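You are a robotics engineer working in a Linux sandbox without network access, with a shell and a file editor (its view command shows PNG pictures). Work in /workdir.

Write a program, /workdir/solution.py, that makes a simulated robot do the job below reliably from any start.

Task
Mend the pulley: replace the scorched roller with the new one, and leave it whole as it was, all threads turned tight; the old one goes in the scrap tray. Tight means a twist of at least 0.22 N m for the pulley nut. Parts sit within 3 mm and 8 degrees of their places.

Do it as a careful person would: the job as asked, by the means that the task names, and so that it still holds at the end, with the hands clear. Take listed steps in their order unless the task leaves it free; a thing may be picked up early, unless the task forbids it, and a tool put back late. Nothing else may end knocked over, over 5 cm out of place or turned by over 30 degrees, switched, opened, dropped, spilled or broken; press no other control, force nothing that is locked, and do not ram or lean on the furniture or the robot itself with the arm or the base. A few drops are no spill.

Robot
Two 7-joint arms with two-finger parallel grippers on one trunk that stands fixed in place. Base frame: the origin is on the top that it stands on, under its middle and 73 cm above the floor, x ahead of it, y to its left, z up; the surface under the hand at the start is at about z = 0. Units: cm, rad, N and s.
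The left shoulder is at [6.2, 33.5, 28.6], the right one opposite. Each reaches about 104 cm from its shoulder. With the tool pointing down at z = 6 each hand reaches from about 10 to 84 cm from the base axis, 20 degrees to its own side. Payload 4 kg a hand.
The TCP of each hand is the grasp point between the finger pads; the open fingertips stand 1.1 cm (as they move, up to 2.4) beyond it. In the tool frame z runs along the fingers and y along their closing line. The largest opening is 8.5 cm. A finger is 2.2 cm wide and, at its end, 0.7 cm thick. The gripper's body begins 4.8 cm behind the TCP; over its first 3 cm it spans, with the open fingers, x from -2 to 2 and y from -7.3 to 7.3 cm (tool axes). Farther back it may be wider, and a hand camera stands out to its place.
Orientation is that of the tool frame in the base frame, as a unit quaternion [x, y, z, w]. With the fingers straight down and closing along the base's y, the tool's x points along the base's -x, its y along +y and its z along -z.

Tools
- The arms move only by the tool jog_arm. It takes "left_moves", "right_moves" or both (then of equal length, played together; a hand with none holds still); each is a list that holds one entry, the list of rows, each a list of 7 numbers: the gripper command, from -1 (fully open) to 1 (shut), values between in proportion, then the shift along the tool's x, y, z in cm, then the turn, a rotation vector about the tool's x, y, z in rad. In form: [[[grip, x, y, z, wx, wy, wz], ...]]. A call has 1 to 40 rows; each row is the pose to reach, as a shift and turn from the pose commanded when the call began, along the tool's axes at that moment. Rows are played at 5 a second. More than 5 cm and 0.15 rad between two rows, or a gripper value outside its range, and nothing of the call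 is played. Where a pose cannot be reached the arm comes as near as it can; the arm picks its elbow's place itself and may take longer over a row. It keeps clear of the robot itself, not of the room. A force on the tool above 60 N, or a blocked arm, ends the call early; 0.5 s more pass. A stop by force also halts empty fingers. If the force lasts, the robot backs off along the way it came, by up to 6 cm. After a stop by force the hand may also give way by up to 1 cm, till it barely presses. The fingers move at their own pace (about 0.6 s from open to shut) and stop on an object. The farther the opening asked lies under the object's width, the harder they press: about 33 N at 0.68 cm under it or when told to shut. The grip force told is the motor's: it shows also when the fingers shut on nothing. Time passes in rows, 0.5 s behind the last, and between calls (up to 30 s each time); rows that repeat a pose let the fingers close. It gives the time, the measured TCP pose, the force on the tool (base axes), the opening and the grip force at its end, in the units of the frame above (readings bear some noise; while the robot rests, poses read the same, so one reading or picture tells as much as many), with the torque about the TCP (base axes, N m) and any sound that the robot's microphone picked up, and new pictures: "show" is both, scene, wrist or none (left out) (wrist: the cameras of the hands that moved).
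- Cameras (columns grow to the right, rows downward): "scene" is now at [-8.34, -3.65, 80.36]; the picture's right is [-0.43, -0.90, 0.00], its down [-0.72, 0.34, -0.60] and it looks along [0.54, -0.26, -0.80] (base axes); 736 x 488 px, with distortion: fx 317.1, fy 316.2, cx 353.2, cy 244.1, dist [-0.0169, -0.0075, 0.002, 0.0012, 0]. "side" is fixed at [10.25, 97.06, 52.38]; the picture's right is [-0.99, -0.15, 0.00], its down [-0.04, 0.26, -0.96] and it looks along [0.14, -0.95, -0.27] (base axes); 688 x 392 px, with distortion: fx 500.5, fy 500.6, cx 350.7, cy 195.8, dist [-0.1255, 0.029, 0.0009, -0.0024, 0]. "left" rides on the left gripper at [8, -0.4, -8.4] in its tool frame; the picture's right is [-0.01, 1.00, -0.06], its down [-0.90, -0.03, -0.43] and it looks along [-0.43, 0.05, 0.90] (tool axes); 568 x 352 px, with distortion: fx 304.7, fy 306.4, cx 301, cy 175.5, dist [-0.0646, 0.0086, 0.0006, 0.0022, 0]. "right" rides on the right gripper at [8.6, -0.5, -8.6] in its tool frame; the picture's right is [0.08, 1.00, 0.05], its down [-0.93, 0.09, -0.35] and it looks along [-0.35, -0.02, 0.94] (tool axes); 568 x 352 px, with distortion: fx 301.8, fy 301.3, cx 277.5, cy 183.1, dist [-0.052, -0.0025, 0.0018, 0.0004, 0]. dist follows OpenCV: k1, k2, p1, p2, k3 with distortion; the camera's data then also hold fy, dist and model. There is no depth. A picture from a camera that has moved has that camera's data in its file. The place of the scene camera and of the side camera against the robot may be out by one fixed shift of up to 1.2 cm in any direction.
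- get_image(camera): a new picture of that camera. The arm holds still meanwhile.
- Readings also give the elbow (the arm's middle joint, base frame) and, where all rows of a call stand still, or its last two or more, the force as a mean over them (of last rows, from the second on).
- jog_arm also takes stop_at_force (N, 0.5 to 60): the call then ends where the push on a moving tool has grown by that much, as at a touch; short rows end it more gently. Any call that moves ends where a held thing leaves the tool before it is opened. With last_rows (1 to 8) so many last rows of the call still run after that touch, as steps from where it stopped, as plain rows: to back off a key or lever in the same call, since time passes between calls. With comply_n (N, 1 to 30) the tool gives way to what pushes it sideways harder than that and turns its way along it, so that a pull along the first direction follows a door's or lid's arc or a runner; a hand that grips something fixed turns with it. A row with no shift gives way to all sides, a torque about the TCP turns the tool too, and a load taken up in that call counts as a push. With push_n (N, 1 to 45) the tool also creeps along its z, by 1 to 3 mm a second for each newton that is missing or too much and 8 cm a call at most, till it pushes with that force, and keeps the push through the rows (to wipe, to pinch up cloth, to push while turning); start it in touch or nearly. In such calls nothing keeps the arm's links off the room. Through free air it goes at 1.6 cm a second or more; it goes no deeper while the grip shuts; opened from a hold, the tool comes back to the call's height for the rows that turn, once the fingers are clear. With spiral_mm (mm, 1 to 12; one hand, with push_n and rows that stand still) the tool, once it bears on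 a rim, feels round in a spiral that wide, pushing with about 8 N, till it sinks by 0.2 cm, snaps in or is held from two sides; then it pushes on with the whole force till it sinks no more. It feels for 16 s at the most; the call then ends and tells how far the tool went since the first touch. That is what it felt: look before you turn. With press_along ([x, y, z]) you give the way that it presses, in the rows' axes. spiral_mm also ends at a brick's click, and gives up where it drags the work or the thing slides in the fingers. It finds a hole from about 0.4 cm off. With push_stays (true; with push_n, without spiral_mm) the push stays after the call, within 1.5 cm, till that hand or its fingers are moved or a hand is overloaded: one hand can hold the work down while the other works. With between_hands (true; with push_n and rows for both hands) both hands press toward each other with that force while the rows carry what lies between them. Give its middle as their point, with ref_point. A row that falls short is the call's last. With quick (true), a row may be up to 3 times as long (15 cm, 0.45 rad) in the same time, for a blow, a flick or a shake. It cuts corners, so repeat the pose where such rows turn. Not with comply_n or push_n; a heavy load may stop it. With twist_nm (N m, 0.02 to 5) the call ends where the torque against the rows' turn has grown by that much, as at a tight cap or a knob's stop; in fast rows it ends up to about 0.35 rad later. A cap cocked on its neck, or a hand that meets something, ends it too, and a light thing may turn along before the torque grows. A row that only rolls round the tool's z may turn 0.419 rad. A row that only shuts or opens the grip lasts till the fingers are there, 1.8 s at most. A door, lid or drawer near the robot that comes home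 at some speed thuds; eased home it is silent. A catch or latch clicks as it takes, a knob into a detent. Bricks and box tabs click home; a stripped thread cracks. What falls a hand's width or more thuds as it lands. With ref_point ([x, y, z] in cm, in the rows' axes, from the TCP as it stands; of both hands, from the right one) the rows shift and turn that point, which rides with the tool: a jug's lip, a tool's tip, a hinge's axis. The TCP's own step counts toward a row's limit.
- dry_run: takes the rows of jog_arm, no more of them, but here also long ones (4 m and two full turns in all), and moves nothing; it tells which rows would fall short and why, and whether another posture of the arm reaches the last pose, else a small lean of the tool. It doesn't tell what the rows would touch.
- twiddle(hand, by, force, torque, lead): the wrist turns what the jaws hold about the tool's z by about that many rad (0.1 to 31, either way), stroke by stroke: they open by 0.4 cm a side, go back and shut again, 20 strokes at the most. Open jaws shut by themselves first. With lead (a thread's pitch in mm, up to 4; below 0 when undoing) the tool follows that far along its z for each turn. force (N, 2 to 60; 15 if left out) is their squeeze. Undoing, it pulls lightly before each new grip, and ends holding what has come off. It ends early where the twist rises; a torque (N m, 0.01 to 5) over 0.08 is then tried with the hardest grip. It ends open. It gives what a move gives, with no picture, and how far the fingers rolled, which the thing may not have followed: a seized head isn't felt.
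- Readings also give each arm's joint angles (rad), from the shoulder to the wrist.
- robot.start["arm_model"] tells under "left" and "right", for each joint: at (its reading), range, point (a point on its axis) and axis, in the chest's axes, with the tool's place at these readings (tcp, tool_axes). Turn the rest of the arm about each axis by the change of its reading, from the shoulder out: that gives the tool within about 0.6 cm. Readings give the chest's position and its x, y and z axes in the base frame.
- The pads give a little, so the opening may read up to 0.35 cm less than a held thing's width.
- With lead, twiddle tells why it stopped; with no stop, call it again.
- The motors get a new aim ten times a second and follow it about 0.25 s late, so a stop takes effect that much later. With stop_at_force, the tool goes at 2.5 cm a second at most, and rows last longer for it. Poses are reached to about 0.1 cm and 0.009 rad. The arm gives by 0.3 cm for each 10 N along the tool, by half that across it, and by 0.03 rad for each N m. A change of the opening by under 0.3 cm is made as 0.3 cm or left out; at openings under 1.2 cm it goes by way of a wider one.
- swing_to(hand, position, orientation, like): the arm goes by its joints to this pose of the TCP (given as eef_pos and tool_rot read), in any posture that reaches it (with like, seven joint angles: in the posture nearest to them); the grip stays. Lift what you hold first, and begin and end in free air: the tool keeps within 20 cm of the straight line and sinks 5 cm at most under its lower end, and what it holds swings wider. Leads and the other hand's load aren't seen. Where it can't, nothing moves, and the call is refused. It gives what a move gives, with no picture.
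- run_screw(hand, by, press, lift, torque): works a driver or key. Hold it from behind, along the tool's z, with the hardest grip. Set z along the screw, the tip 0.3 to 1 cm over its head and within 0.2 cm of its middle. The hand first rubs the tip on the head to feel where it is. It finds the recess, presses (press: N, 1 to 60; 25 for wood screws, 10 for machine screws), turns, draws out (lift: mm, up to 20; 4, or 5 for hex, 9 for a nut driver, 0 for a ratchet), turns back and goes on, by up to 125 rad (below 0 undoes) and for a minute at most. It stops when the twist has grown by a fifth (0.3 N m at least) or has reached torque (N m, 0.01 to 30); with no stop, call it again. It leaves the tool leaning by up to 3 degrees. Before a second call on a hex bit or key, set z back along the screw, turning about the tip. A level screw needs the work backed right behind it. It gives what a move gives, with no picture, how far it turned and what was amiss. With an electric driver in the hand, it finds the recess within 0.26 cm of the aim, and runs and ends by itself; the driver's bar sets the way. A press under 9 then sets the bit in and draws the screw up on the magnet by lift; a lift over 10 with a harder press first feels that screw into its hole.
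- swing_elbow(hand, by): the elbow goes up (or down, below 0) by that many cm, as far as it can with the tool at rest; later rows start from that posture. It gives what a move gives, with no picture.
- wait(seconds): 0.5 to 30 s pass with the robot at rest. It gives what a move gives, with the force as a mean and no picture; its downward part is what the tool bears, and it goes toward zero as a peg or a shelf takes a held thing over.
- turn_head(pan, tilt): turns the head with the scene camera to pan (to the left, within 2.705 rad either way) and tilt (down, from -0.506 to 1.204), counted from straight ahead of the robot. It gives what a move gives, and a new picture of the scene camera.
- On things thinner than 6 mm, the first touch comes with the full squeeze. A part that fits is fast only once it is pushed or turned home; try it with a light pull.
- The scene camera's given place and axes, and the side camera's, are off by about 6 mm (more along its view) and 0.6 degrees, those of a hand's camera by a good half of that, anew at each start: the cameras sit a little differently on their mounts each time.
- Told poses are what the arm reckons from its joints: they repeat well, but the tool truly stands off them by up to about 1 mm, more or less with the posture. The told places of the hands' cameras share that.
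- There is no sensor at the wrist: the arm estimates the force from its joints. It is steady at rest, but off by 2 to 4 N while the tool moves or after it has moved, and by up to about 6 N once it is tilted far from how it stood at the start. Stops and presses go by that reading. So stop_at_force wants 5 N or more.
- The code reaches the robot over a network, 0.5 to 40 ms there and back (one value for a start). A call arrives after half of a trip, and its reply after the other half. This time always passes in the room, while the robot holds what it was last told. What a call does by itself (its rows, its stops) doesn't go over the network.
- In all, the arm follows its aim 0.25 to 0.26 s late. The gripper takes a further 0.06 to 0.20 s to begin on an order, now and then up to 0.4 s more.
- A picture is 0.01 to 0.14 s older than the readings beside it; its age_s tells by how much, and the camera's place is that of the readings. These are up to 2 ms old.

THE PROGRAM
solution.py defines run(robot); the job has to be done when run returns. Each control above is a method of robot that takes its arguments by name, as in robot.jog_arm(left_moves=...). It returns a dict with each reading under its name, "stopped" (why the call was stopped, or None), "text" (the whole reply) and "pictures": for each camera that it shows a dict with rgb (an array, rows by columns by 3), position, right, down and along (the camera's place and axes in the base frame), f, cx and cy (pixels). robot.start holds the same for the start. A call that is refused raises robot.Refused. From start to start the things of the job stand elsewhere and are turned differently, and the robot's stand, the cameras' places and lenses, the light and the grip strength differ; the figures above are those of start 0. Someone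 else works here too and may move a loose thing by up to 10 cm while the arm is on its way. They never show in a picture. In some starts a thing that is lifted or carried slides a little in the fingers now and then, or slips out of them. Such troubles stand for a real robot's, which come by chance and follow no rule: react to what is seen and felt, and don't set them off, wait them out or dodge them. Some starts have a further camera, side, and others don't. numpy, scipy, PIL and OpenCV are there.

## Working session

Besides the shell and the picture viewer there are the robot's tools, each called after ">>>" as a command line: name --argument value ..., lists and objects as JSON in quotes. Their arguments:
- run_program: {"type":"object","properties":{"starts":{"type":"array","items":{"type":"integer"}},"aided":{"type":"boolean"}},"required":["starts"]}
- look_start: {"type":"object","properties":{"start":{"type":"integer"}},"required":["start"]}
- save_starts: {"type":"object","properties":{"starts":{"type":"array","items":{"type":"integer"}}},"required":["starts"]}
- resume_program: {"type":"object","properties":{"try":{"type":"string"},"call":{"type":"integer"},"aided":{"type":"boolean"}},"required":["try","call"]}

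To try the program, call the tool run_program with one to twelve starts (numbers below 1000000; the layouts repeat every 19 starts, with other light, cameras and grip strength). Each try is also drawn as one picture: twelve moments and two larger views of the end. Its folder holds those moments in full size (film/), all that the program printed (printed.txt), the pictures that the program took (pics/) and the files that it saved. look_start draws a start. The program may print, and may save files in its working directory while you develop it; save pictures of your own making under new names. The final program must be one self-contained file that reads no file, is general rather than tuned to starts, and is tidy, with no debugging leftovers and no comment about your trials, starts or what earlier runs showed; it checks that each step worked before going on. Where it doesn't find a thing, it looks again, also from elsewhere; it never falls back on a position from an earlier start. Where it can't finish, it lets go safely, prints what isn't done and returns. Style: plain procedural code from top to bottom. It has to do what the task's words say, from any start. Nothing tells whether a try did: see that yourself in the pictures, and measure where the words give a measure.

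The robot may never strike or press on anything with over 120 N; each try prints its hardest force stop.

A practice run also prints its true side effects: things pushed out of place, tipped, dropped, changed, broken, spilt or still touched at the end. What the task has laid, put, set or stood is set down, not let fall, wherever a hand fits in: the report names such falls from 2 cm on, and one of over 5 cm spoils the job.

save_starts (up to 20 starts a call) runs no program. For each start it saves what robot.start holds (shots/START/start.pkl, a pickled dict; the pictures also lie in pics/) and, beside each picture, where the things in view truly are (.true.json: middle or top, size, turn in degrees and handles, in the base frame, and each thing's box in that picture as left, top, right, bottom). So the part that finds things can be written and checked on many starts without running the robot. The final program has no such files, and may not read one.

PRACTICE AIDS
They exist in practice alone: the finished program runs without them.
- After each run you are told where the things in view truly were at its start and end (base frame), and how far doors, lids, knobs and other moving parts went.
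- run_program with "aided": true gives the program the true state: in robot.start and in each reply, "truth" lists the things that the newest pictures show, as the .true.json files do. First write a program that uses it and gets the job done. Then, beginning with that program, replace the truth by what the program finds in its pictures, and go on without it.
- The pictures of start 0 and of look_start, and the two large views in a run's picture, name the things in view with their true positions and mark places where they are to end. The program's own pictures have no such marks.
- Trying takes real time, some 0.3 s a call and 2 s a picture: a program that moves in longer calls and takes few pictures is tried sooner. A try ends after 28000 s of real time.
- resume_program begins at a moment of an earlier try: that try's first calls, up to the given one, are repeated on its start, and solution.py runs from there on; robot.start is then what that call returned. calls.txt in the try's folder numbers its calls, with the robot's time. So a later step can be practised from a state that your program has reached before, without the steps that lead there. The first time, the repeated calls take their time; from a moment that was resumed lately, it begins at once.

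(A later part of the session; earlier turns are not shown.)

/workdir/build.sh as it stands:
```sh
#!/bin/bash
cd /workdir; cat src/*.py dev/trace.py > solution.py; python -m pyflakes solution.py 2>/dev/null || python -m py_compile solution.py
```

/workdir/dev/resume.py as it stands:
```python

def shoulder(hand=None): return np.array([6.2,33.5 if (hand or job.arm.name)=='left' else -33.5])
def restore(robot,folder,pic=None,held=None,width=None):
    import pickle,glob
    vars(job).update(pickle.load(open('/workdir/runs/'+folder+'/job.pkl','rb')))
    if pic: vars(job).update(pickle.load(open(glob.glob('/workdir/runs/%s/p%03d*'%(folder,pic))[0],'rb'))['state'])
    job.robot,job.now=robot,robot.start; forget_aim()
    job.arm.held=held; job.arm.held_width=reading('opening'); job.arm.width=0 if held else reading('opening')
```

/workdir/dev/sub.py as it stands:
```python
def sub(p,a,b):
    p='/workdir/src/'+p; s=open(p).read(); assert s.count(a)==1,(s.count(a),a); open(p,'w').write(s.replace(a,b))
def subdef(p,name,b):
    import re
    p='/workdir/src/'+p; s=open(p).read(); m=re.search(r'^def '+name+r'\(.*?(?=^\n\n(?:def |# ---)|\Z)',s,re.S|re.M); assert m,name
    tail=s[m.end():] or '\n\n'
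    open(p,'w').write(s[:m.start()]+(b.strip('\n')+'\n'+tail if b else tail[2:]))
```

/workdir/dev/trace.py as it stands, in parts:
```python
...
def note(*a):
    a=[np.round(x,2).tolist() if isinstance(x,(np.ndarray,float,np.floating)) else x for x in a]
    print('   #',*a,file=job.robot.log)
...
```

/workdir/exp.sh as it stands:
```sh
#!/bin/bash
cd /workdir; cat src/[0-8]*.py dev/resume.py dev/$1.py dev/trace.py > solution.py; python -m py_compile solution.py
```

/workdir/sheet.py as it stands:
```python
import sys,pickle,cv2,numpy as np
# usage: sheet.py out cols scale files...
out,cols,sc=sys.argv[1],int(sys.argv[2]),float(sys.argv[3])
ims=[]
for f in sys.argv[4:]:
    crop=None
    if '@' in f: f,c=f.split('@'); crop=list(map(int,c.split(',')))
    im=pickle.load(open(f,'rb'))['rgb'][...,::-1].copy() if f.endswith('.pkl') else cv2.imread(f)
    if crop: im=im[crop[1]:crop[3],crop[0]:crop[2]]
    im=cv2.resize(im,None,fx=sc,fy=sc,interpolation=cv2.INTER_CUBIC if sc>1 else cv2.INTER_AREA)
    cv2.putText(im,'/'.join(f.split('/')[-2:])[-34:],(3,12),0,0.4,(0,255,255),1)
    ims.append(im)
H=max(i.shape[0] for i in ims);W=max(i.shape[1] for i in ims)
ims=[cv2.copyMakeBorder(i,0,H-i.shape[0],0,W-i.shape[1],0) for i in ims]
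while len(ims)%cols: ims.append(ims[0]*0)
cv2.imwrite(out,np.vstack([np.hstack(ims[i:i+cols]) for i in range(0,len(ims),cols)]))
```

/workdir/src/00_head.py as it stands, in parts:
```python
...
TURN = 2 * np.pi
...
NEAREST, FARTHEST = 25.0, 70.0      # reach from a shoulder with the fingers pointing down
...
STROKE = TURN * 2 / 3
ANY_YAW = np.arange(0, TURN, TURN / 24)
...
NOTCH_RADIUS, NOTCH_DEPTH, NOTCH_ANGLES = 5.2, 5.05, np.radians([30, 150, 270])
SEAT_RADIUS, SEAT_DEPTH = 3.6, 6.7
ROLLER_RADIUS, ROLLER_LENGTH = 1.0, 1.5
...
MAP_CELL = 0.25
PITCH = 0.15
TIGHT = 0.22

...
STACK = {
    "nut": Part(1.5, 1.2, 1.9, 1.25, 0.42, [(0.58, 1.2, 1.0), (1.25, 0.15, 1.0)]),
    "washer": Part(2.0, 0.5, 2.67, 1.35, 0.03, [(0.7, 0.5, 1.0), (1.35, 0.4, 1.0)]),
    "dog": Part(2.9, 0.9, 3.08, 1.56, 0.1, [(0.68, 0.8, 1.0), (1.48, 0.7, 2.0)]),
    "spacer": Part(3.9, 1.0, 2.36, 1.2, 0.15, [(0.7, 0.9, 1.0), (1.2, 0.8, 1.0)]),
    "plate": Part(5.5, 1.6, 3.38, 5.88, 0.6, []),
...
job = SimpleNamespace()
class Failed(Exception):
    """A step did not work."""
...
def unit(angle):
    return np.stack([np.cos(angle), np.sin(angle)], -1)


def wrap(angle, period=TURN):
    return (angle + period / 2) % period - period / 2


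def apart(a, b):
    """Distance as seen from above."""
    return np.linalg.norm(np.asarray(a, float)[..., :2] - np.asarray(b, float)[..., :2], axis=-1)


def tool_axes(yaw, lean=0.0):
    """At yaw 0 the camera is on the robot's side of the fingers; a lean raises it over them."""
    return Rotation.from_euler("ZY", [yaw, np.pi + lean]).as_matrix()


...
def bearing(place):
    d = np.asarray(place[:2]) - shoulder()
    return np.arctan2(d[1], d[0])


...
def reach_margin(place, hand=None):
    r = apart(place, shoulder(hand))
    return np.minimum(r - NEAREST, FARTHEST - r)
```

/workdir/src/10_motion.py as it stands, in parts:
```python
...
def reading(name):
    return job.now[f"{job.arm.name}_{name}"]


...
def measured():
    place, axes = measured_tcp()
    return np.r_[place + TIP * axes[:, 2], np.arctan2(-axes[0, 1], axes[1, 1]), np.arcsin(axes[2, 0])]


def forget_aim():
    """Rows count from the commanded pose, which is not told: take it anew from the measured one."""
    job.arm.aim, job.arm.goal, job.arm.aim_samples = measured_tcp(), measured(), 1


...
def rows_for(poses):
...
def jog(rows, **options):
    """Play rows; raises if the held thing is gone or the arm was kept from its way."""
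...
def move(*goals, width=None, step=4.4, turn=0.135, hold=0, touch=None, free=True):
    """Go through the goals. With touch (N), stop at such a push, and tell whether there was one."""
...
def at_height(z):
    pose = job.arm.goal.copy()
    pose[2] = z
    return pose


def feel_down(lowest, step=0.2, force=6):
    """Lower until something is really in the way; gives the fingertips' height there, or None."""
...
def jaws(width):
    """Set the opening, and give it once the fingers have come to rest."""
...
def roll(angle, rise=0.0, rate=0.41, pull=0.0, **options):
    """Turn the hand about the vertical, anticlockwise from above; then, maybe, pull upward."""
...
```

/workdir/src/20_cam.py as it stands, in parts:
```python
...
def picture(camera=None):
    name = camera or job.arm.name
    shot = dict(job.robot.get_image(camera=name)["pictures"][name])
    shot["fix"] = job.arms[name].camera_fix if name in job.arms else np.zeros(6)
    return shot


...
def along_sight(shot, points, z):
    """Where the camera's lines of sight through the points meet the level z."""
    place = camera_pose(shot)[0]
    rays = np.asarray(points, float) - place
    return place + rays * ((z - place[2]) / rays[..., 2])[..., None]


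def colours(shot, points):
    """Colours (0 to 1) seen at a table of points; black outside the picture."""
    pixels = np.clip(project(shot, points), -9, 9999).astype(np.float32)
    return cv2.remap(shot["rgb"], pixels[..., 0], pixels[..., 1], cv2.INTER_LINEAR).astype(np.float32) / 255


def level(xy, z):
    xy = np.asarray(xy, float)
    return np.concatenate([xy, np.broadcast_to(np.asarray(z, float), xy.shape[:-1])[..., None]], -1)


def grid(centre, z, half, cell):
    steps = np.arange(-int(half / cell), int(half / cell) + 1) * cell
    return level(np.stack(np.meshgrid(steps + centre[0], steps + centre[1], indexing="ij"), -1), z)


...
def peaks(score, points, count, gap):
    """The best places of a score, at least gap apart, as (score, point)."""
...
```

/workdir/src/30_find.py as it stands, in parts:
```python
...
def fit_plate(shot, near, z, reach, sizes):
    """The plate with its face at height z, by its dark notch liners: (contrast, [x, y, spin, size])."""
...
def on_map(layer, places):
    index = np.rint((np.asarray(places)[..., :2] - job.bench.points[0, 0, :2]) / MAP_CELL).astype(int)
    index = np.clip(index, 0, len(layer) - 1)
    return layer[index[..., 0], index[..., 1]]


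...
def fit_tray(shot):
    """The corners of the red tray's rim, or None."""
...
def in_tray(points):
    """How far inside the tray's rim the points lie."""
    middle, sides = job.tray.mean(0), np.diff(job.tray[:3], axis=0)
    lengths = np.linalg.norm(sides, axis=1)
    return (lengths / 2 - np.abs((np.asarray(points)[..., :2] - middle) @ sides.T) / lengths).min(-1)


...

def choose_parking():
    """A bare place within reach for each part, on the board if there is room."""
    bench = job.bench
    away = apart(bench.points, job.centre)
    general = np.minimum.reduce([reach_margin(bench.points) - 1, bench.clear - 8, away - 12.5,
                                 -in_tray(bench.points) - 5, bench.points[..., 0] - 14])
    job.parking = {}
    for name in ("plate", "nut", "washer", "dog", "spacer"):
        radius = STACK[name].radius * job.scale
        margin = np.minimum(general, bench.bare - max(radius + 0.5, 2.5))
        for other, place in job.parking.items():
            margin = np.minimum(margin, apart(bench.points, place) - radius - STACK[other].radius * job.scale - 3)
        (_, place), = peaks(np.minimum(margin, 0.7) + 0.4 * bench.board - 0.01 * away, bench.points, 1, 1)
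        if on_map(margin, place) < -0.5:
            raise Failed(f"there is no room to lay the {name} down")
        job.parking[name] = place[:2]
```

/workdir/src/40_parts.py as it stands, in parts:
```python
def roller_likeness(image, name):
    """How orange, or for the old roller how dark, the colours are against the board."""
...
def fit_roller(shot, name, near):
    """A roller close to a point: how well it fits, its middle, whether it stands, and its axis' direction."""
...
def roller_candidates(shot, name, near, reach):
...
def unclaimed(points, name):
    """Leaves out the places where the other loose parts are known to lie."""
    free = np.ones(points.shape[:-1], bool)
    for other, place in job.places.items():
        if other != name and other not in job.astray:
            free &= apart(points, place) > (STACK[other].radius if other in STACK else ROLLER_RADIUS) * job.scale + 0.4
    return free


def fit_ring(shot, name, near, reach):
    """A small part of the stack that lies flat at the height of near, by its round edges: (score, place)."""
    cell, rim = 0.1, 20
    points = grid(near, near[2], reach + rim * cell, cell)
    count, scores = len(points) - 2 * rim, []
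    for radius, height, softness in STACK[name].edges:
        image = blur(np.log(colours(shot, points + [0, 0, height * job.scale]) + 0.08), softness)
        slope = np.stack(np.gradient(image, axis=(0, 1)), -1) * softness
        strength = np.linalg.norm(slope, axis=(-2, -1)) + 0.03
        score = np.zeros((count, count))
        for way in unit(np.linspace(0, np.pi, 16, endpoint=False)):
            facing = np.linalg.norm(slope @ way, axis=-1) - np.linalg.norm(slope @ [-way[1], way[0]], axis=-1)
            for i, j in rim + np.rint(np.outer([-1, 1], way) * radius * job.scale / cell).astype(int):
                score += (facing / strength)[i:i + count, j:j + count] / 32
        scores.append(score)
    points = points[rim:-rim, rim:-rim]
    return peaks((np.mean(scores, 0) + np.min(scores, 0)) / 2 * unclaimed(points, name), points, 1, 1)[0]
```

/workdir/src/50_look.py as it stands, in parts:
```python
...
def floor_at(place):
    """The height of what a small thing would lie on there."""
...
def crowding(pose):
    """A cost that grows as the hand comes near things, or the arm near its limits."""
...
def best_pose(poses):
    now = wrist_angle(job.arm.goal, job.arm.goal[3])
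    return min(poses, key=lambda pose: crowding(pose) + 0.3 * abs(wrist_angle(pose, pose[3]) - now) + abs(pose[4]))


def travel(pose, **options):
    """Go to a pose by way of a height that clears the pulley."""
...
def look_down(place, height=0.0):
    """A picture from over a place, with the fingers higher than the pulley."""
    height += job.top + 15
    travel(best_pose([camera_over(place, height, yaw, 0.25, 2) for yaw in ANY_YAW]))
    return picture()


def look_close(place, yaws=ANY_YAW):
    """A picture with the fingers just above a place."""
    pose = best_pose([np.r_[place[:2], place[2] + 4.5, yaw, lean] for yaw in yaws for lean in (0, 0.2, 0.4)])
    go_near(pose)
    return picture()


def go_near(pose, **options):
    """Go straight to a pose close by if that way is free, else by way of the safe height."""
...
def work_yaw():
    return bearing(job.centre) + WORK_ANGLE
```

```bash
cd /workdir
python - <<'E'
exec(open('/workdir/dev/sub.py').read())
subdef('50_look.py','look_close','''
def backed_off(pose, distance):
    return np.r_[pose[:3] - distance * tool_axes(*pose[3:])[:, 2], pose[3:]]
''')
sub('30_find.py','''    for name in ("plate", "nut", "washer", "dog", "spacer"):
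        radius = STACK[name].radius * job.scale
''','''    for name in ("plate", "washer", "nut", "dog", "spacer", "new roller"):
        radius = radius_of(name)
''')
sub('30_find.py','STACK[other].radius * job.scale - 3','radius_of(other) - 3')
sub('30_find.py','away - 12.5','away - 13.3')
sub('30_find.py','''np.minimum(margin, 0.7) + 0.4 * bench.board - 0.01 * away, bench''','''np.minimum(margin, 0.7) + liking, bench''')
sub('30_find.py','''    job.parking = {}
''','''    liking = np.where(bench.board, 0.3, 0.1 * np.minimum(bench.clear - 13, 0)) - 0.01 * away
    job.parking = {}
''')
sub('30_find.py','def choose_parking','''def radius_of(name):
    return job.scale * (STACK[name].radius if name in STACK else ROLLER_RADIUS)


def choose_parking''')
sub('40_parts.py','(STACK[other].radius if other in STACK else ROLLER_RADIUS) * job.scale','radius_of(other)')
sub('40_parts.py','''    return peaks((np.mean(scores, 0) + np.min(scores, 0)) / 2 * unclaimed(points, name), points, 1, 1)[0]''','''    return peaks((np.mean(scores, 0) + np.min(scores, 0)) / 2 * unclaimed(points, name), points, 4, 2)''')
sub('40_parts.py','''def fit_ring(shot, name, near, reach):
    """A small part of the stack that lies flat at the height of near, by its round edges: (score, place)."""''','''def fit_ring(shot, name, near, reach):
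    """Where a small part of the stack may lie flat at the height of near, by its round edges: [(score, place)]."""''')
E
cat > src/55_search.py <<'E'
def onto_floor(shot, point, above):
    """Follow the line of sight through a point down to where it is that far above what lies beneath."""
    for z in np.arange(job.top - 3, job.board - 2, -0.1):
        place = along_sight(shot, point, z + above)
        if z <= floor_at(place):
            return np.r_[place[:2], floor_at(place) + above]


def candidates(shot, name, spot):
    """Places in a picture where a loose thing may be, the likeliest first."""
    if name == "plate":
        contrast, fit = fit_plate(shot, spot, job.board, 25, job.scale * np.array([0.96, 1.0, 1.04]))
        return [np.r_[fit[:2], floor_at(fit)]] * (contrast > 0.2)
    found = []
    for near, reach in ((np.r_[spot[:2], job.board], 24), (np.r_[job.centre, floor_at(job.centre)], 6)):
        if name in STACK:
            found += [(score, onto_floor(shot, place, 0)) for score, place in fit_ring(shot, name, near, reach)
                      if score > 0.4 and abs(floor_at(place) - near[2]) < 3]
        else:
            for place in roller_candidates(shot, name, near + [0, 0, radius_of(name)], reach):
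                score = fit_roller(shot, name, place).score
                if score > 0.2 and abs(floor_at(place) - near[2]) < 3:
                    found.append((score, onto_floor(shot, place, radius_of(name))))
    return [place for _, place in sorted(found, key=lambda entry: -entry[0])
            if on_map(job.bench.clear, place) > 0 and reach_margin(place) > -4][:3]


def search(name):
    """Gives places to examine: where the thing was left, then what is seen from there and from all round."""
    last = job.places[name]
    if name not in job.astray:
        yield last
    around = [job.centre + 18 * unit(angle) for angle in (-1.7, 1.7)]
    for spot, height in [(last, 6), (job.centre, 15)] + [(spot, 15) for spot in around]:
        spot = within_reach(spot, 5)
        yield from candidates(look_down(spot, height), name, spot)


def within_reach(place, margin):
    return shoulder() + np.clip(apart(place, shoulder()), NEAREST + margin, FARTHEST - margin) * unit(bearing(place))


def locate_part(name):
    """Where a part of the stack lies, and for the plate how it is turned."""
    for place in search(name):
        shot, near = look_down(place), np.r_[place[:2], floor_at(place)]
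        if name == "plate":
            face = near[2] + (STACK[name].depth - NOTCH_DEPTH) * job.scale
            contrast, fit = fit_plate(shot, near, face, 2, [job.scale])
            note("plate", contrast, fit, np.degrees(fit[2]))
            if contrast > 0.28:
                return np.r_[fit[:2], near[2]], fit[2]
        else:
            score, seen = fit_ring(shot, name, near, 2)[0]
            note(name, score, seen)
            if score > 0.48:
                return seen, 0.0
    raise Failed(f"the {name} is nowhere to be seen")


def roller_grips(roller):
    """Poses that take a roller by its ends, and poses that take it across; one that stands has only those."""
    if roller.stands:
        return [], [np.r_[roller.place, yaw, -0.4] for yaw in ANY_YAW]
    return ([np.r_[roller.place, roller.yaw + side * TURN / 4, lean] for side in (-1, 1) for lean in (0, 0.2, 0.4)],
            [np.r_[roller.place - [0, 0, 0.45], roller.yaw + turn, 0.0] for turn in (0, np.pi)])


def locate_roller(name):
    """Find a roller and look at it from close by, from the side that it will be taken from."""
    for place in search(name):
        shot = look_down(place)
        nearby = roller_candidates(shot, name, place, 3)
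        roller = fit_roller(shot, name, nearby[0]) if nearby else None
        for look in range(3):
            note(name, roller)
            if roller is None or roller.score < 0.3:
                break
            ends, _ = roller_grips(roller)
            pose = best_pose(ends or [np.r_[roller.place, yaw, 0.0] for yaw in ANY_YAW])
            go_near(backed_off(pose, 4.5), width=ROLLER_LENGTH * job.scale + 1)
            shot = picture()
            nearby = roller_candidates(shot, name, np.r_[roller.place[:2], place[2]], 3)
            roller = fit_roller(shot, name, nearby[0]) if nearby else None
            if roller and roller.score > 0.45 and apart(roller.place, pose) < 1:
                if roller.stands or abs(wrap(roller.yaw - pose[3], np.pi)) > 1.3 or look == 2:
                    note(name, roller)
                    return roller
    raise Failed(f"the {name} is nowhere to be seen")


def seat_places():
    return level(job.centre + SEAT_RADIUS * job.scale * unit(job.spin + np.arange(6) * TURN / 6),
                 job.top - SEAT_DEPTH * job.scale)


def look_at_seats():
    """For each of the six seats: whether an orange roller is in it, and whether a dark one."""
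    shot = look_down(job.centre)
    patches = np.array([colours(shot, grid(place, place[2] + 0.9, 0.5, 0.1)) for place in seat_places()])
    orange = np.median(roller_likeness(patches, "new roller"), axis=(1, 2))
    light = np.median(patches.max(-1), axis=(1, 2))
    note("seats", orange, light)
    good = (orange > 0.4 * np.median(orange)) & (light > 0.6 * np.median(light)) & (np.median(orange) > 0.08)
    return good, light < 0.55 * np.median(light)


def locate_tray():
    for spot, height in ((job.tray.mean(0), 4), (job.tray.mean(0), 20), (job.centre, 20)):
        shot = look_down(within_reach(spot, 4), height)
        corners = fit_tray(shot)
        if corners is not None:
            job.tray = corners
            return shot
    raise Failed("the scrap tray is nowhere to be seen")


E
cat > src/60_steps.py <<'E'
# ---------------------------------------------------------------- handling

def grip(name, narrowest, widest=None):
    """Shut the fingers; they have to stop at the thing's width."""
    width = jaws(0.0)
    if not narrowest * job.scale - 0.25 < width < (widest or narrowest) * job.scale + 0.22:
        jaws(width + 0.45)
        raise Failed(f"the fingers did not close on the {name}")
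    job.arm.held, job.arm.held_width = name, width
    return width


def let_go(width):
    job.arm.held = None
    jaws(width)


def grip_part(name):
    part = STACK[name]
    return grip(name, part.width, part.width * 1.155 if name == "nut" else None)


def open_for(name):
    return STACK[name].width * job.scale + 1.4


def drawn_back(width):
    """How much the fingertips draw back as the fingers open."""
    return 5.7 - np.sqrt(5.7 ** 2 - ((width - 1.25) / 2) ** 2)


def seat_height(name):
    """The fingertips' height when they hold a part that has slid down the shaft as far as it goes."""
    return job.top - ((LEAD_IN if name == "nut" else STACK[name].depth) - STACK[name].hold) * job.scale


def reach_down(pose):
    """Go down to a pose where nothing should be in the way."""
    for _ in range(3):
        move(pose, step=0.5, touch=10)
        if measured()[2] < pose[2] + 0.2:
            return
    raise Failed("something is in the fingers' way")


def set_down(pose):
    """Carry the held thing to a pose, lower it till it rests, and let go."""
    name = job.arm.held
    travel(pose + [0, 0, 1.5, 0, 0])
    height = feel_down(pose[2] - 2.0, step=0.25)
    if height is None:
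        raise Failed(f"there is nothing to set the {name} on")
    move(at_height(height + 0.03), free=False)
    job.places[name], job.yaws[name] = np.r_[pose[:2], height], pose[3]
    job.astray.discard(name)
    let_go(job.arm.held_width + 1.4)


def park():
    name = job.arm.held
    place = job.parking[name if name in STACK else "new roller"]
    height = floor_at(place) + (STACK[name].hold if name in STACK else ROLLER_RADIUS) * job.scale
    set_down(best_pose([np.r_[place, height, yaw, 0.0] for yaw in ANY_YAW]))


def straddle(name, pose):
    """Put the open fingers round a part that lies on something, at the height for holding it."""
    travel(pose + [0, 0, STACK[name].height + 0.5, 0, 0], width=open_for(name))
    floor = feel_down(pose[2] - 1.6, step=0.3)
    if floor is None:
        raise Failed(f"there is nothing where the {name} was seen")
    hold = 0.0 if name == "plate" else STACK[name].hold * job.scale
    move(at_height(floor + drawn_back(open_for(name)) + hold), free=False)


def bring_back(name, place):
    """Take a part that has got elsewhere to its parking place."""
    def fingers_land_free(yaw):
        return on_map(job.bench.bare, place[:2] + np.outer([-0.6, 0.6], open_for(name) * unit(yaw + TURN / 4))).all()

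    yaws = [yaw for yaw in ANY_YAW if fingers_land_free(yaw)] or ANY_YAW
    straddle(name, best_pose([np.r_[place, yaw, 0.0] for yaw in yaws]))
    grip_part(name)
    park()


def take_centred(name):
    """Pick a part up with its bore on the tool's axis: one pinch centres it, a second one crosswise holds it.

    Gives the hand's pose for putting it over the shaft."""
    for _ in range(3):
        place, spin = locate_part(name)
        if name not in job.astray and apart(place, job.places[name]) < 1.5:
            break
        bring_back(name, place)
    else:
        raise Failed(f"the {name} does not stay where it is put")
    yaw = job.yaws[name]
    straddle(name, best_pose([np.r_[place, yaw + side * TURN / 4, 0.0] for side in (-1, 1)]))
    height = job.arm.goal[2]
    grip_part(name)
    first = measured()
    let_go(open_for(name))
    move(at_height(height + 0.3), [*place[:2], height + 0.3, yaw], [*place[:2], height, yaw])
    grip_part(name)
    off_axis = (first - measured())[:2] @ unit(yaw)
    yaw = work_yaw()
    if name == "plate":
        yaw += wrap(measured()[3] + job.spin - spin - yaw, TURN / 3)
    return np.r_[job.centre - off_axis * unit(yaw), job.top + STACK[name].hold + 0.9, yaw, 0.0]


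def grip_on_shaft(name):
    travel([*job.centre, job.top + 0.8, work_yaw()], width=open_for(name))
    reach_down(at_height(seat_height(name)))
    return grip_part(name)


def fell_on_shaft(name):
    """Whether a part that slipped from the fingers is on the shaft; if so, it is held."""
    if name not in job.astray:
        return False
    try:
        grip_on_shaft(name)
    except Failed:
        return False
    job.astray.discard(name)
    del job.places[name]
    return True


# ---------------------------------------------------------------- the nut

def feel_centre():
    """Closed on the nut, the hand is drawn to the shaft's axis along the closing line."""
    pose = measured()
    closing = unit(pose[3] + TURN / 4)
    job.centre = job.centre + closing * (closing @ (pose[:2] - job.centre))


def unscrew():
    """Turn the nut stroke by stroke till a light pull lifts it."""
    first, rise = bearing(job.centre) + np.pi - STROKE / 2, PITCH * STROKE / TURN
    travel([*job.centre, job.top + 0.8, first], width=open_for("nut"))
    reach_down(at_height(job.top - 0.82 * job.scale))
    for _ in range(14):
        height = job.arm.goal[2] + rise
        grip_part("nut")
        feel_centre()
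        roll(STROKE, rise)
        feel_centre()
        before = measured()[2]
        move(at_height(before + 0.35), hold=1, free=False)
        if measured()[2] > before + 0.22:
            return
        move(at_height(before), free=False)
        let_go(open_for("nut"))
        roll(-STROKE)
        move([*job.centre, min(height, seat_height("nut") - rise), first])
    raise Failed("the nut does not come off")


def tighten_stroke(first):
    """Turn in small steps till the nut's corners force the jaws apart, which takes the grip's whole twist."""
    narrowest = reading("opening")
    for _ in range(20):
        roll(-STROKE / 20, -0.003)
        narrowest = min(narrowest, reading("opening"))
        if reading("opening") > narrowest + 0.11 and narrowest < STACK["nut"].width * job.scale + 0.12:
            return True
    return False


def screw_on():
    """Run the nut down from the top of its thread and tighten it."""
    first, sink = bearing(job.centre) + np.pi + STROKE / 2, PITCH * STROKE / TURN
    height = seat_height("nut")
    go_near(np.r_[job.centre, job.top + 0.8, first, 0.0], width=open_for("nut"))
    for stroke in range(13):
        move([*job.centre, max(height - stroke * sink, job.top - 1.0 * job.scale), first])
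        grip_part("nut")
        feel_centre()
        if stroke < 2:
            move(at_height(measured()[2] - 0.12), free=False)
        if stroke < QUICK_STROKES:
            roll(-STROKE, -sink)
        elif tighten_stroke(first):
            break
        feel_centre()
        let_go(open_for("nut"))
        roll(STROKE)
    else:
        raise Failed("the nut does not get tight")
    twist = reading("grasp_force") * STACK["nut"].width * job.scale / np.sqrt(3) / 100
    note("twist", twist)
    let_go(open_for("nut"))
    move([*job.centre, job.top + 0.5, job.arm.goal[3]])
    jaws(1.5 * job.scale)
    nut_top = feel_down(job.top - 1.0)
    note("nut top", nut_top - job.top)
    if nut_top is None or abs(job.top - nut_top - (STACK["nut"].depth - STACK["nut"].height) * job.scale) > 0.25:
        raise Failed("the nut is not down on its seat")
    if twist < TIGHT:
        raise Failed("the grip is too weak to tighten the nut")


# ---------------------------------------------------------------- the steps of the job

def take_off(name):
    if name in job.places and not fell_on_shaft(name):
        bring_back(name, locate_part(name)[0])
        return
    if name == "plate" and not job.arm.held:
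        contrast, fit = fit_plate(look_down(job.centre), job.centre, floor_at(job.centre), 2, [job.scale])
        note("plate", contrast, fit, job.centre, np.degrees(job.spin), np.degrees(fit[2]))
        if contrast > 0.28:
            job.spin += wrap(fit[2] - job.spin, TURN / 3)
    if not job.arm.held:
        unscrew() if name == "nut" else grip_on_shaft(name)
    move(at_height(job.top + 2.5), step=1.0, free=False)
    picture()
    park()


def feel_into_place(**options):
    jog([rows_for([job.arm.goal])[0][:1] + [0.0] * 6] * 3, push_n=6, **options)
    forget_aim()


def put_on(name):
    seat = seat_height(name)
    if not fell_on_shaft(name):
        pose = take_centred(name)
        picture()
        travel(pose)
        picture()
        height = feel_down(seat - 0.6, step=0.25)
        if height is not None and height > job.top + (STACK[name].hold - 0.4) * job.scale:
            move(at_height(height + 0.05), free=False)
            feel_into_place(spiral_mm=4)
            height = feel_down(seat - 0.6)
        if name == "plate":
            for turn in (0.03, -0.03, 0.06, -0.06, 0.1, -0.1):
                if height is not None and seat + 0.35 < height < seat + 2:
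                    move(at_height(height + 0.2), [*job.arm.goal[:2], height + 0.2, pose[3] + turn], free=False)
                    height = feel_down(seat - 0.6)
        note("seated", name, None if height is None else height - seat)
        if height is None or height > seat + 0.35:
            raise Failed(f"the {name} does not go onto its seat")
        move(at_height(height + 0.02), free=False)
        del job.places[name]
    let_go(open_for(name))


def seat_pose():
    place, outward = seat_places()[job.seat] + [0, 0, 0.08], job.spin + job.seat * TURN / 6
    return best_pose([np.r_[place, outward + turn, 0.0] for turn in (0, np.pi)])


def take_roller(name):
    """Pick a loose roller up by its ends; first lay it down if it stands, or move it if it is hemmed in."""
    for _ in range(4):
        roller = locate_roller(name)
        ends, across = roller_grips(roller)
        by_ends = bool(ends) and crowding(best_pose(ends)) < crowding(best_pose(across)) + 25
        pose, width = (best_pose(ends), ROLLER_LENGTH) if by_ends else (best_pose(across), 2 * ROLLER_RADIUS)
        go_near(backed_off(pose, 3), width=width * job.scale + 1)
        reach_down(pose)
        grip(name, width)
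        if by_ends or name == "old roller":
            return
        if roller.stands:
            set_down(best_pose([np.r_[place[:2], floor_at(place) + 1.1 * job.scale, yaw, 1.0]
                                for place in (job.parking[name], roller.place) for yaw in ANY_YAW]))
        else:
            park()
    raise Failed(f"the {name} cannot be taken by its ends")


def scrap_old_roller():
    good, dark = look_at_seats()
    if good.sum() != 5:
        raise Failed("five good rollers are not to be seen")
    job.seat = int(good.argmin())
    if "old roller" not in job.places or dark[job.seat]:
        pose = seat_pose()
        travel(pose + [0, 0, 2.5, 0, 0], width=SEAT_OPENING * job.scale + 0.2)
        reach_down(pose)
        grip("old roller", ROLLER_LENGTH)
    else:
        take_roller("old roller")
    locate_tray()
    place = job.tray.mean(0)
    set_down(best_pose([np.r_[place, floor_at(place) + radius_of("old roller"), yaw, 0.0] for yaw in ANY_YAW]))
    shot = locate_tray()
    seen = roller_candidates(shot, "old roller", job.places["old roller"], 7)
    note("in tray", seen)
    if not any(in_tray(place) > 0.3 for place in seen):
        job.astray.add("old roller")
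        raise Failed("the old roller is not in the tray")


def seat_new_roller():
    if "new roller" in job.astray and look_at_seats()[0].all():
        return
    take_roller("new roller")
    pose = seat_pose()
    travel(pose + [0, 0, 2.5, 0, 0])
    height = feel_down(pose[2] - 0.6, step=0.25)
    note("roller seated", None if height is None else height - pose[2])
    if height is None or height > pose[2] + 0.6:
        raise Failed("the new roller does not go into its seat")
    move(at_height(height + 0.08), free=False)
    let_go(SEAT_OPENING * job.scale + 0.1)
    job.places["new roller"] = pose[:3]
    job.astray.add("new roller")
    if not look_at_seats()[0].all():
        raise Failed("the new roller is not in its seat")


E
cat > src/90_run.py <<'E'
def attempt(step, *what):
    """Do a step; after a mishap, put down what is held and begin the step again."""
    for tries_left in range(2, -1, -1):
        try:
            if job.arms and job.arm.held:
                park()
            return step(*what)
        except Failed as trouble:
            print(f"Trouble: {trouble}.")
            note("TROUBLE", trouble)
            picture()
            if not tries_left:
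                raise


def run(robot):
    vars(job).update(robot=robot, now=robot.start, arms={}, places={}, yaws={}, astray=set())
    try:
        attempt(survey)
        seen = candidates(job.overview, "new roller", job.centre)
        job.places["new roller"] = seen[0] if seen else np.r_[job.centre, job.top]
        for name in STACK:
            attempt(take_off, name)
        attempt(scrap_old_roller)
        attempt(seat_new_roller)
        for name in reversed(STACK):
            attempt(put_on, name)
        screw_on()
        print("The pulley is mended.")
    except Failed as trouble:
        print(f"Not done: {trouble}.")
    look_down(job.centre, 15)
E
./build.sh
```

```text
(no output)
```

>>> run_program --starts '[31]' --aided true

```text
start 31: the program crashed; ended at 40 s after 20 calls; force stops 0; side effects: the hand isn't clear of va washer; va nut was turned back after it was tightened; picture: runs/020_start31/film.png
truly, at the start (base frame, cm): roller middle [27.2, -2.3, 6.4], turned -80.0 degrees; roller middle [36.1, -6.8, 2.0], turned -170.0 degrees; roller middle [23.8, -1.1, 6.4], turned -140.0 degrees; ramp plate middle [26.6, 1.3, 8.5], turned -80.0 degrees; starter dog middle [26.6, 1.3, 10.8], turned -80.0 degrees; bronze spacer middle [26.6, 1.3, 9.8], turned -80.0 degrees; thrust washer middle [26.6, 1.3, 11.5], turned -80.0 degrees; pulley nut middle [26.6, 1.3, 12.5], turned 112.0 degrees; scrap tray top [36.8, -19.0, 1.3], turned -129.0 degrees; pulley leaflet middle [53.0, 4.6, 12.2], turned -81.0 degrees; scrap tray middle [36.8, -19.0, 2.1], turned -129.0 degrees; workshop manual middle [34.4, -46.7, 12.3], turned 109.0 degrees; sliding sheave middle [26.6, 1.3, 7.1], turned -80.0 degrees; pulley board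 middle [26.6, 1.3, 0.5], turned -80.0 degrees
truly, at the end (base frame, cm): roller middle [27.3, -2.3, 6.4], turned -80.0 degrees; roller middle [36.1, -6.8, 2.0], turned -170.0 degrees; roller middle [23.8, -1.1, 6.4], turned -140.0 degrees; ramp plate middle [26.6, 1.3, 8.5], turned -80.0 degrees; starter dog middle [26.6, 1.3, 10.8], turned -80.0 degrees; bronze spacer middle [26.6, 1.3, 9.8], turned -80.0 degrees; thrust washer middle [26.6, 1.3, 11.5], turned -80.0 degrees; pulley nut middle [26.6, 1.3, 12.6], turned -8.0 degrees; scrap tray top [36.8, -19.0, 1.3], turned -129.0 degrees; sliding sheave middle [26.6, 1.3, 7.1], turned -80.0 degrees; pulley board middle [26.6, 1.3, 0.5], turned -80.0 degrees; scrap tray middle [36.8, -19.0, 2.1], turned -129.0 degrees; pulley leaflet middle [53.0, 4.6, 12.2], turned -81.0 degrees; workshop manual middle [34.4, -46.7, 12.3], turned 109.0 degrees
Traceback (most recent call last):
  File "solution.py", line 1269, in run
    try: _run(_Spy(robot))
         ~~~~^^^^^^^^^^^^^
  File "solution.py", line 1215, in run
    attempt(take_off, name)
    ~~~~~~~^^^^^^^^^^^^^^^^
  File "solution.py", line 1199, in attempt
    return step(*what)
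  File "solution.py", line 1091, in take_off
    unscrew() if name == "nut" else grip_on_shaft(name)
    ~~~~~~~^^
  File "solution.py", line 1031, in unscrew
    move([*job.centre, min(height, seat_height("nut") - rise), first])
                                   ~~~~~~~~~~~^^^^^^^
  File "solution.py", line 906, in seat_height
    return job.top - ((LEAD_IN if name == "nut" else STACK[name].depth) - STACK[name].hold) * job.scale
                       ^^^^^^^
NameError: name 'LEAD_IN' is not defined
```

```bash
cd /workdir && cat > dev/lint.py <<'E'
import ast,builtins,sys,symtable
src=open(sys.argv[1]).read(); top=symtable.symtable(src,'s','exec')
G={s.get_name() for s in top.get_symbols() if s.is_assigned() or s.is_imported() or s.is_namespace()}; used=set()
def walk(t):
    for s in t.get_symbols():
        if s.is_global() and s.is_referenced():
            used.add(s.get_name())
            if s.get_name() not in G and not hasattr(builtins,s.get_name()): print('UNDEFINED',s.get_name(),'in',t.get_name())
        elif t is not top and s.is_local() and not s.is_referenced() and not s.get_name().startswith(('_','.')) and not any(s.get_name() in c.get_frees() for c in t.get_children() if c.get_type()=='function') and t.get_type()=='function': print('unused local',s.get_name(),'in',t.get_name())
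    for c in t.get_children(): walk(c)
walk(top); print('unused:',sorted(G-used-{'run'}))
E
sed -i 's|python -m pyflakes.*|python dev/lint.py solution.py|' build.sh; sed -i 's|python -m py_compile|python dev/lint.py|' exp.sh
python - <<'E'
exec(open('/workdir/dev/sub.py').read())
sub('00_head.py','PITCH = 0.15\n','PITCH, LEAD_IN = 0.15, 0.8  # the nut slides this far down the shaft before its thread takes\nQUICK_STROKES = 7           # these leave the nut just short of its seat\n')
sub('00_head.py','SEAT_RADIUS, SEAT_DEPTH = 3.6, 6.7','SEAT_RADIUS, SEAT_DEPTH, SEAT_OPENING = 3.6, 6.7, 1.9')
sub('60_steps.py','def tighten_stroke(first)','def tighten_stroke()')
sub('60_steps.py','tighten_stroke(first)','tighten_stroke()')
E
./build.sh; wc -l src/*
```

```text
unused local light in fit_plate
unused local count in fit_plate
unused local marks in errors
unused local smallest in regions
unused local touching in patches_like
unused local middle in roller_outline
unused local rim in roller_outline
unused local place in look_down
unused local height in look_down
unused local shot in look_at_seats
unused local height in park
unused local fingers_land_free in bring_back
unused local place in seat_pose
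unused local outward in seat_pose
unused local place in scrap_old_roller
unused: ['_N', 'wrist_allows']
  106 src/00_head.py
  204 src/10_motion.py
   84 src/20_cam.py
  164 src/30_find.py
   78 src/40_parts.py
  120 src/50_look.py
  117 src/55_search.py
  320 src/60_steps.py
   32 src/90_run.py
 1225 total
```

>>> run_program --starts '[31]' --aided true

```text
start 31: the program ran to its end; ended at 375 s after 229 calls; force stops 1, the hardest at 60 N; side effects: none; picture: runs/021_start31/film.png
truly, at the start (base frame, cm): roller middle [27.2, -2.3, 6.4], turned -80.0 degrees; roller middle [36.1, -6.8, 2.0], turned -170.0 degrees; roller middle [23.8, -1.1, 6.4], turned -140.0 degrees; ramp plate middle [26.6, 1.3, 8.5], turned -80.0 degrees; starter dog middle [26.6, 1.3, 10.8], turned -80.0 degrees; bronze spacer middle [26.6, 1.3, 9.8], turned -80.0 degrees; thrust washer middle [26.6, 1.3, 11.5], turned -80.0 degrees; pulley nut middle [26.6, 1.3, 12.5], turned 112.0 degrees; scrap tray top [36.8, -19.0, 1.3], turned -129.0 degrees; pulley leaflet middle [53.0, 4.6, 12.2], turned -81.0 degrees; scrap tray middle [36.8, -19.0, 2.1], turned -129.0 degrees; workshop manual middle [34.4, -46.7, 12.3], turned 109.0 degrees; sliding sheave middle [26.6, 1.3, 7.1], turned -80.0 degrees; pulley board middle [26.6, 1.3, 0.5], turned -80.0 degrees
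truly, at the end (base frame, cm): roller middle [27.2, -2.3, 6.4], turned -80.0 degrees; roller middle [23.2, 2.6, 6.5], turned -21.0 degrees; roller middle [23.7, -1.1, 6.4], turned -140.0 degrees; ramp plate middle [26.5, 1.2, 8.5], turned -80.0 degrees; starter dog middle [26.6, 1.3, 10.8], turned -79.0 degrees; bronze spacer middle [26.6, 1.3, 9.8], turned -80.0 degrees; thrust washer middle [27.7, -12.6, 1.2], turned -83.0 degrees; pulley nut middle [14.7, 8.0, 1.6], turned 101.0 degrees; scorched roller middle [37.0, -19.1, 2.4], turned 135.0 degrees; scrap tray top [36.8, -19.0, 1.3], turned -129.0 degrees; workshop manual middle [34.4, -46.7, 12.3], turned 109.0 degrees; sliding sheave middle [26.6, 1.3, 7.1], turned -80.0 degrees; pulley board middle [26.6, 1.3, 0.5], turned -80.0 degrees; pulley leaflet middle [53.0, 4.6, 12.2], turned -81.0 degrees; scrap tray middle [36.8, -19.0, 2.1], turned -129.0 degrees
Trouble: stopped in row 1 (left hand): the held thing left the tool; the commanded pose is now the measured one.
Trouble: the fingers did not close on the washer.
Trouble: stopped in row 1 (left hand): the force on the tool passed its limit at 60 N (the readings are from after the stop); the commanded pose is now the measured one.
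Not done: stopped in row 1 (left hand): the force on the tool passed its limit at 60 N (the readings are from after the stop); the commanded pose is now the measured one.
real 547 s, cpu 4
```

```bash
cd /workdir && sed -i "s/^        elif t is not top.*//" dev/lint.py; cat > tv.sh <<'E'
#!/bin/bash
# tv.sh run from to : compact trace between call numbers
awk -v a=$2 -v b=$3 '/^[0-9]/{n=$1} n>=a&&n<=b' /workdir/runs/$1*/trace.txt | sed -E 's/ q-?[0-9.]+ -?[0-9.]+ -?[0-9.]+ e[0-9]+//; s/the force on the tool changed.*/TOUCH/; s/^([0-9]+) [0-9.]+ [lr] /\1 /; s/ T -?[0-9.]+//' | cut -c1-140
E
chmod +x tv.sh; grep -E "#" runs/021_start31/trace.txt | cut -c1-170; ./tv.sh 021 200 230
```

```text
   # survey [26.7, 1.29] 13.28 39.7 1.02 [-0.23, -0.12, -0.03] [30.2, 17.54] [27.7, -12.46] [14.7, 8.04] [25.45, -26.46] [32.7, 29.54] [20.95, -12.21]
   # plate 0.56 [26.67, 1.32, 0.69, 1.02] [26.57, 1.32] 39.7 39.74
   # seats [0.33, 0.44, 0.0, 0.56, 0.6, 0.6] [1.0, 0.9900000095367432, 0.3100000023841858, 1.0, 0.9900000095367432, 1.0]
   # in tray [array([ 37.12526169, -19.05531502,   2.41000476]), array([ 43.42526169, -20.10531502,   2.41000476]), array([ 40.87526169, -23.25531502,   2.41000476])]
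   # new roller namespace(score=np.float32(0.5072668), place=array([36.22484054, -6.84732265,  1.99366944]), stands=False, yaw=np.float64(1.7718580831561463))
   # new roller namespace(score=np.float32(0.645678), place=array([36.13320571, -6.8479302 ,  1.99366944]), stands=False, yaw=np.float64(1.693083342038613))
   # roller seated -0.08
   # seats [0.26, 0.45, 0.26, 0.36, 0.6, 0.29] [1.0, 0.9900000095367432, 0.9900000095367432, 0.9900000095367432, 0.9700000286102295, 0.9900000095367432]
   # plate 0.51 [30.28, 17.57, 1.17, 1.02] 66.98
   # seated plate -0.14
   # spacer 0.85 [32.7, 29.74, -0.22]
   # seated spacer 0.05
   # dog 0.66 [25.55, -26.46, -0.22]
   # seated dog 0.04
   # washer 0.71 [27.6, -12.56, 0.98]
   # TROUBLE stopped in row 1 (left hand): the held thing left the tool; the commanded pose is now the measured one
   # washer 0.69 [27.7, -12.56, 0.98]
   # TROUBLE the fingers did not close on the washer
   # washer 0.69 [27.6, -12.36, 0.98]
   # TROUBLE stopped in row 1 (left hand): the force on the tool passed its limit at 60 N (the readings are from after the stop); the commanded pose is now the measured o
200 put_on<attempt [26.63 1.31 10.48] 33.0 F -1.9 0.4 0.1 w 3.12 84  
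201 jaws<let_go [26.63 1.31 10.47] 33.0 F -2.0 0.5 -0.1 w 4.6 0  
202 travel<look_down [30.46 -10.16 15.70] 29.7 F -0.5 0.2 -0.8 w 4.6 0  
203 PIC p203_look_down_locate_part.pkl
      TRUE starter dog [26.6, 1.3, 10.8] -79.0 0
      TRUE scorched roller [37.0, -19.1, 2.4] 135.0 4
   # washer 0.71 [27.6, -12.56, 0.98]
204 travel<straddle [27.62 -12.53 1.95] 120.0 F -2.0 0.8 -0.8 w 4.1 0  
205 feel_down<straddle [27.61 -12.62 1.07] 120.0 F -1.2 1.0 0.3 w 4.1 0 TOUCH
206 feel_down<straddle [27.62 -12.62 1.06] 119.9 F -1.6 2.2 3.6 w 4.1 0  
207 straddle<take_centred [27.62 -12.60 1.29] 120.0 F -1.5 0.7 0.1 w 4.1 0  
208 jaws<grip [27.61 -12.67 1.45] 120.0 F -1.6 -1.5 3.3 w 0.0 75  
209 jaws<grip [27.70 -12.59 1.48] 119.9 F -1.8 -0.9 1.3 w 0.35 0 the held thing left the tool; the commanded pose i 
   # TROUBLE stopped in row 1 (left hand): the held thing left the tool; the commanded pose is now the measured one
210 PIC p210_attempt.pkl
211 travel<look_down [25.40 -9.66 15.75] 120.1 F -1.5 -1.4 -0.2 w 0.35 0  
212 PIC p212_look_down_locate_part.pkl
   # washer 0.69 [27.7, -12.56, 0.98]
213 travel<straddle [27.69 -12.56 1.92] 119.9 F -0.8 -0.9 0.0 w 4.17 0  
214 feel_down<straddle [27.75 -12.61 1.05] 119.9 F -0.9 -0.5 -0.1 w 4.17 0 TOUCH
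215 feel_down<straddle [27.75 -12.61 1.04] 119.9 F -1.1 0.5 3.0 w 4.17 0  
216 straddle<take_centred [27.76 -12.63 1.22] 119.9 F -1.1 -0.3 -0.3 w 4.17 0  
217 jaws<grip [27.78 -12.65 1.45] 119.9 F -2.0 0.7 4.9 w 0.0 75  
218 jaws<grip [27.77 -12.63 1.48] 119.9 F -1.8 0.3 0.4 w 0.35 0  
   # TROUBLE the fingers did not close on the washer
219 PIC p219_attempt.pkl
220 travel<look_down [25.28 -9.67 15.71] 120.0 F -1.6 0.1 0.1 w 0.39 0  
221 PIC p221_look_down_locate_part.pkl
   # washer 0.69 [27.6, -12.36, 0.98]
222 travel<straddle [27.57 -12.38 1.93] 120.1 F -0.8 -0.2 1.0 w 4.1 0  
223 feel_down<straddle [27.63 -12.40 1.03] 120.1 F -1.7 0.7 0.7 w 4.1 0 TOUCH
224 feel_down<straddle [27.63 -12.40 1.03] 120.0 F -2.0 1.7 4.0 w 4.1 0  
225 straddle<take_centred [27.63 -12.43 1.21] 120.1 F -1.9 0.5 0.2 w 4.1 0  
226 jaws<grip [27.74 -12.48 1.49] 120.1 F -1.7 0.6 -0.6 w 2.5 2 the force on the tool passed its limit at 60 N (th 
   # TROUBLE stopped in row 1 (left hand): the force on the tool passed its limit at 60 N (the readings are from after the stop); the comman
227 PIC p227_attempt.pkl
228 travel<look_down [24.06 4.21 30.67] 120.2 F -1.0 -1.0 -0.2 w 0.0 67  
229 PIC p229_look_down.pkl
```

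```bash
cd /workdir && python sheet.py v/a.png 3 0.8 runs/021_start31/p{203,210,221}*.pkl; grep -E "feel_down<(straddle|set_down)|jaws<grip" runs/021_start31/trace.txt | grep -v changed | awk '$1>60{print $1,$4,$5,$6,$7,$16,$17}'
```

```text
64 jaws<grip [26.65 1.32 12.78] 2.03 85
71 jaws<grip [26.62 1.30 12.80] 2.03 85
78 feel_down<set_down [14.72 8.04 1.16] 1.99 85
83 jaws<grip [26.60 1.37 11.33] 2.77 85
88 feel_down<set_down [27.71 -12.47 1.00] 2.77 84
93 jaws<grip [26.57 1.38 10.42] 3.16 85
98 feel_down<set_down [25.49 -26.51 -0.09] 3.16 85
103 jaws<grip [26.62 1.29 9.48] 2.46 85
108 feel_down<set_down [32.75 29.54 0.00] 2.46 84
115 jaws<grip [26.60 1.24 8.31] 3.43 84
120 feel_down<set_down [30.21 17.46 1.61] 3.43 84
127 jaws<grip [23.14 2.61 6.50] 1.52 84
132 feel_down<set_down [36.99 -19.07 2.41] 1.52 85
143 jaws<grip [36.15 -6.82 2.00] 1.56 85
155 feel_down<straddle [30.33 17.58 1.13] 4.88 0
157 jaws<grip [30.34 17.57 1.44] 3.43 84
160 jaws<grip [30.30 17.62 1.43] 3.43 85
172 feel_down<straddle [32.78 29.69 -0.29] 3.82 0
174 jaws<grip [32.77 29.68 0.03] 2.46 85
177 jaws<grip [32.77 29.76 0.05] 2.46 85
189 feel_down<straddle [25.58 -26.44 -0.38] 4.52 0
191 jaws<grip [25.57 -26.48 -0.04] 3.16 85
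194 jaws<grip [25.62 -26.47 -0.01] 3.12 85
206 feel_down<straddle [27.62 -12.62 1.06] 4.1 0
208 jaws<grip [27.61 -12.67 1.45] 0.0 75
209 jaws<grip [27.70 -12.59 1.48] 0.35 0
215 feel_down<straddle [27.75 -12.61 1.04] 4.17 0
217 jaws<grip [27.78 -12.65 1.45] 0.0 75
218 jaws<grip [27.77 -12.63 1.48] 0.35 0
224 feel_down<straddle [27.63 -12.40 1.03] 4.1 0
226 jaws<grip [27.74 -12.48 1.49] 2.5 2
```

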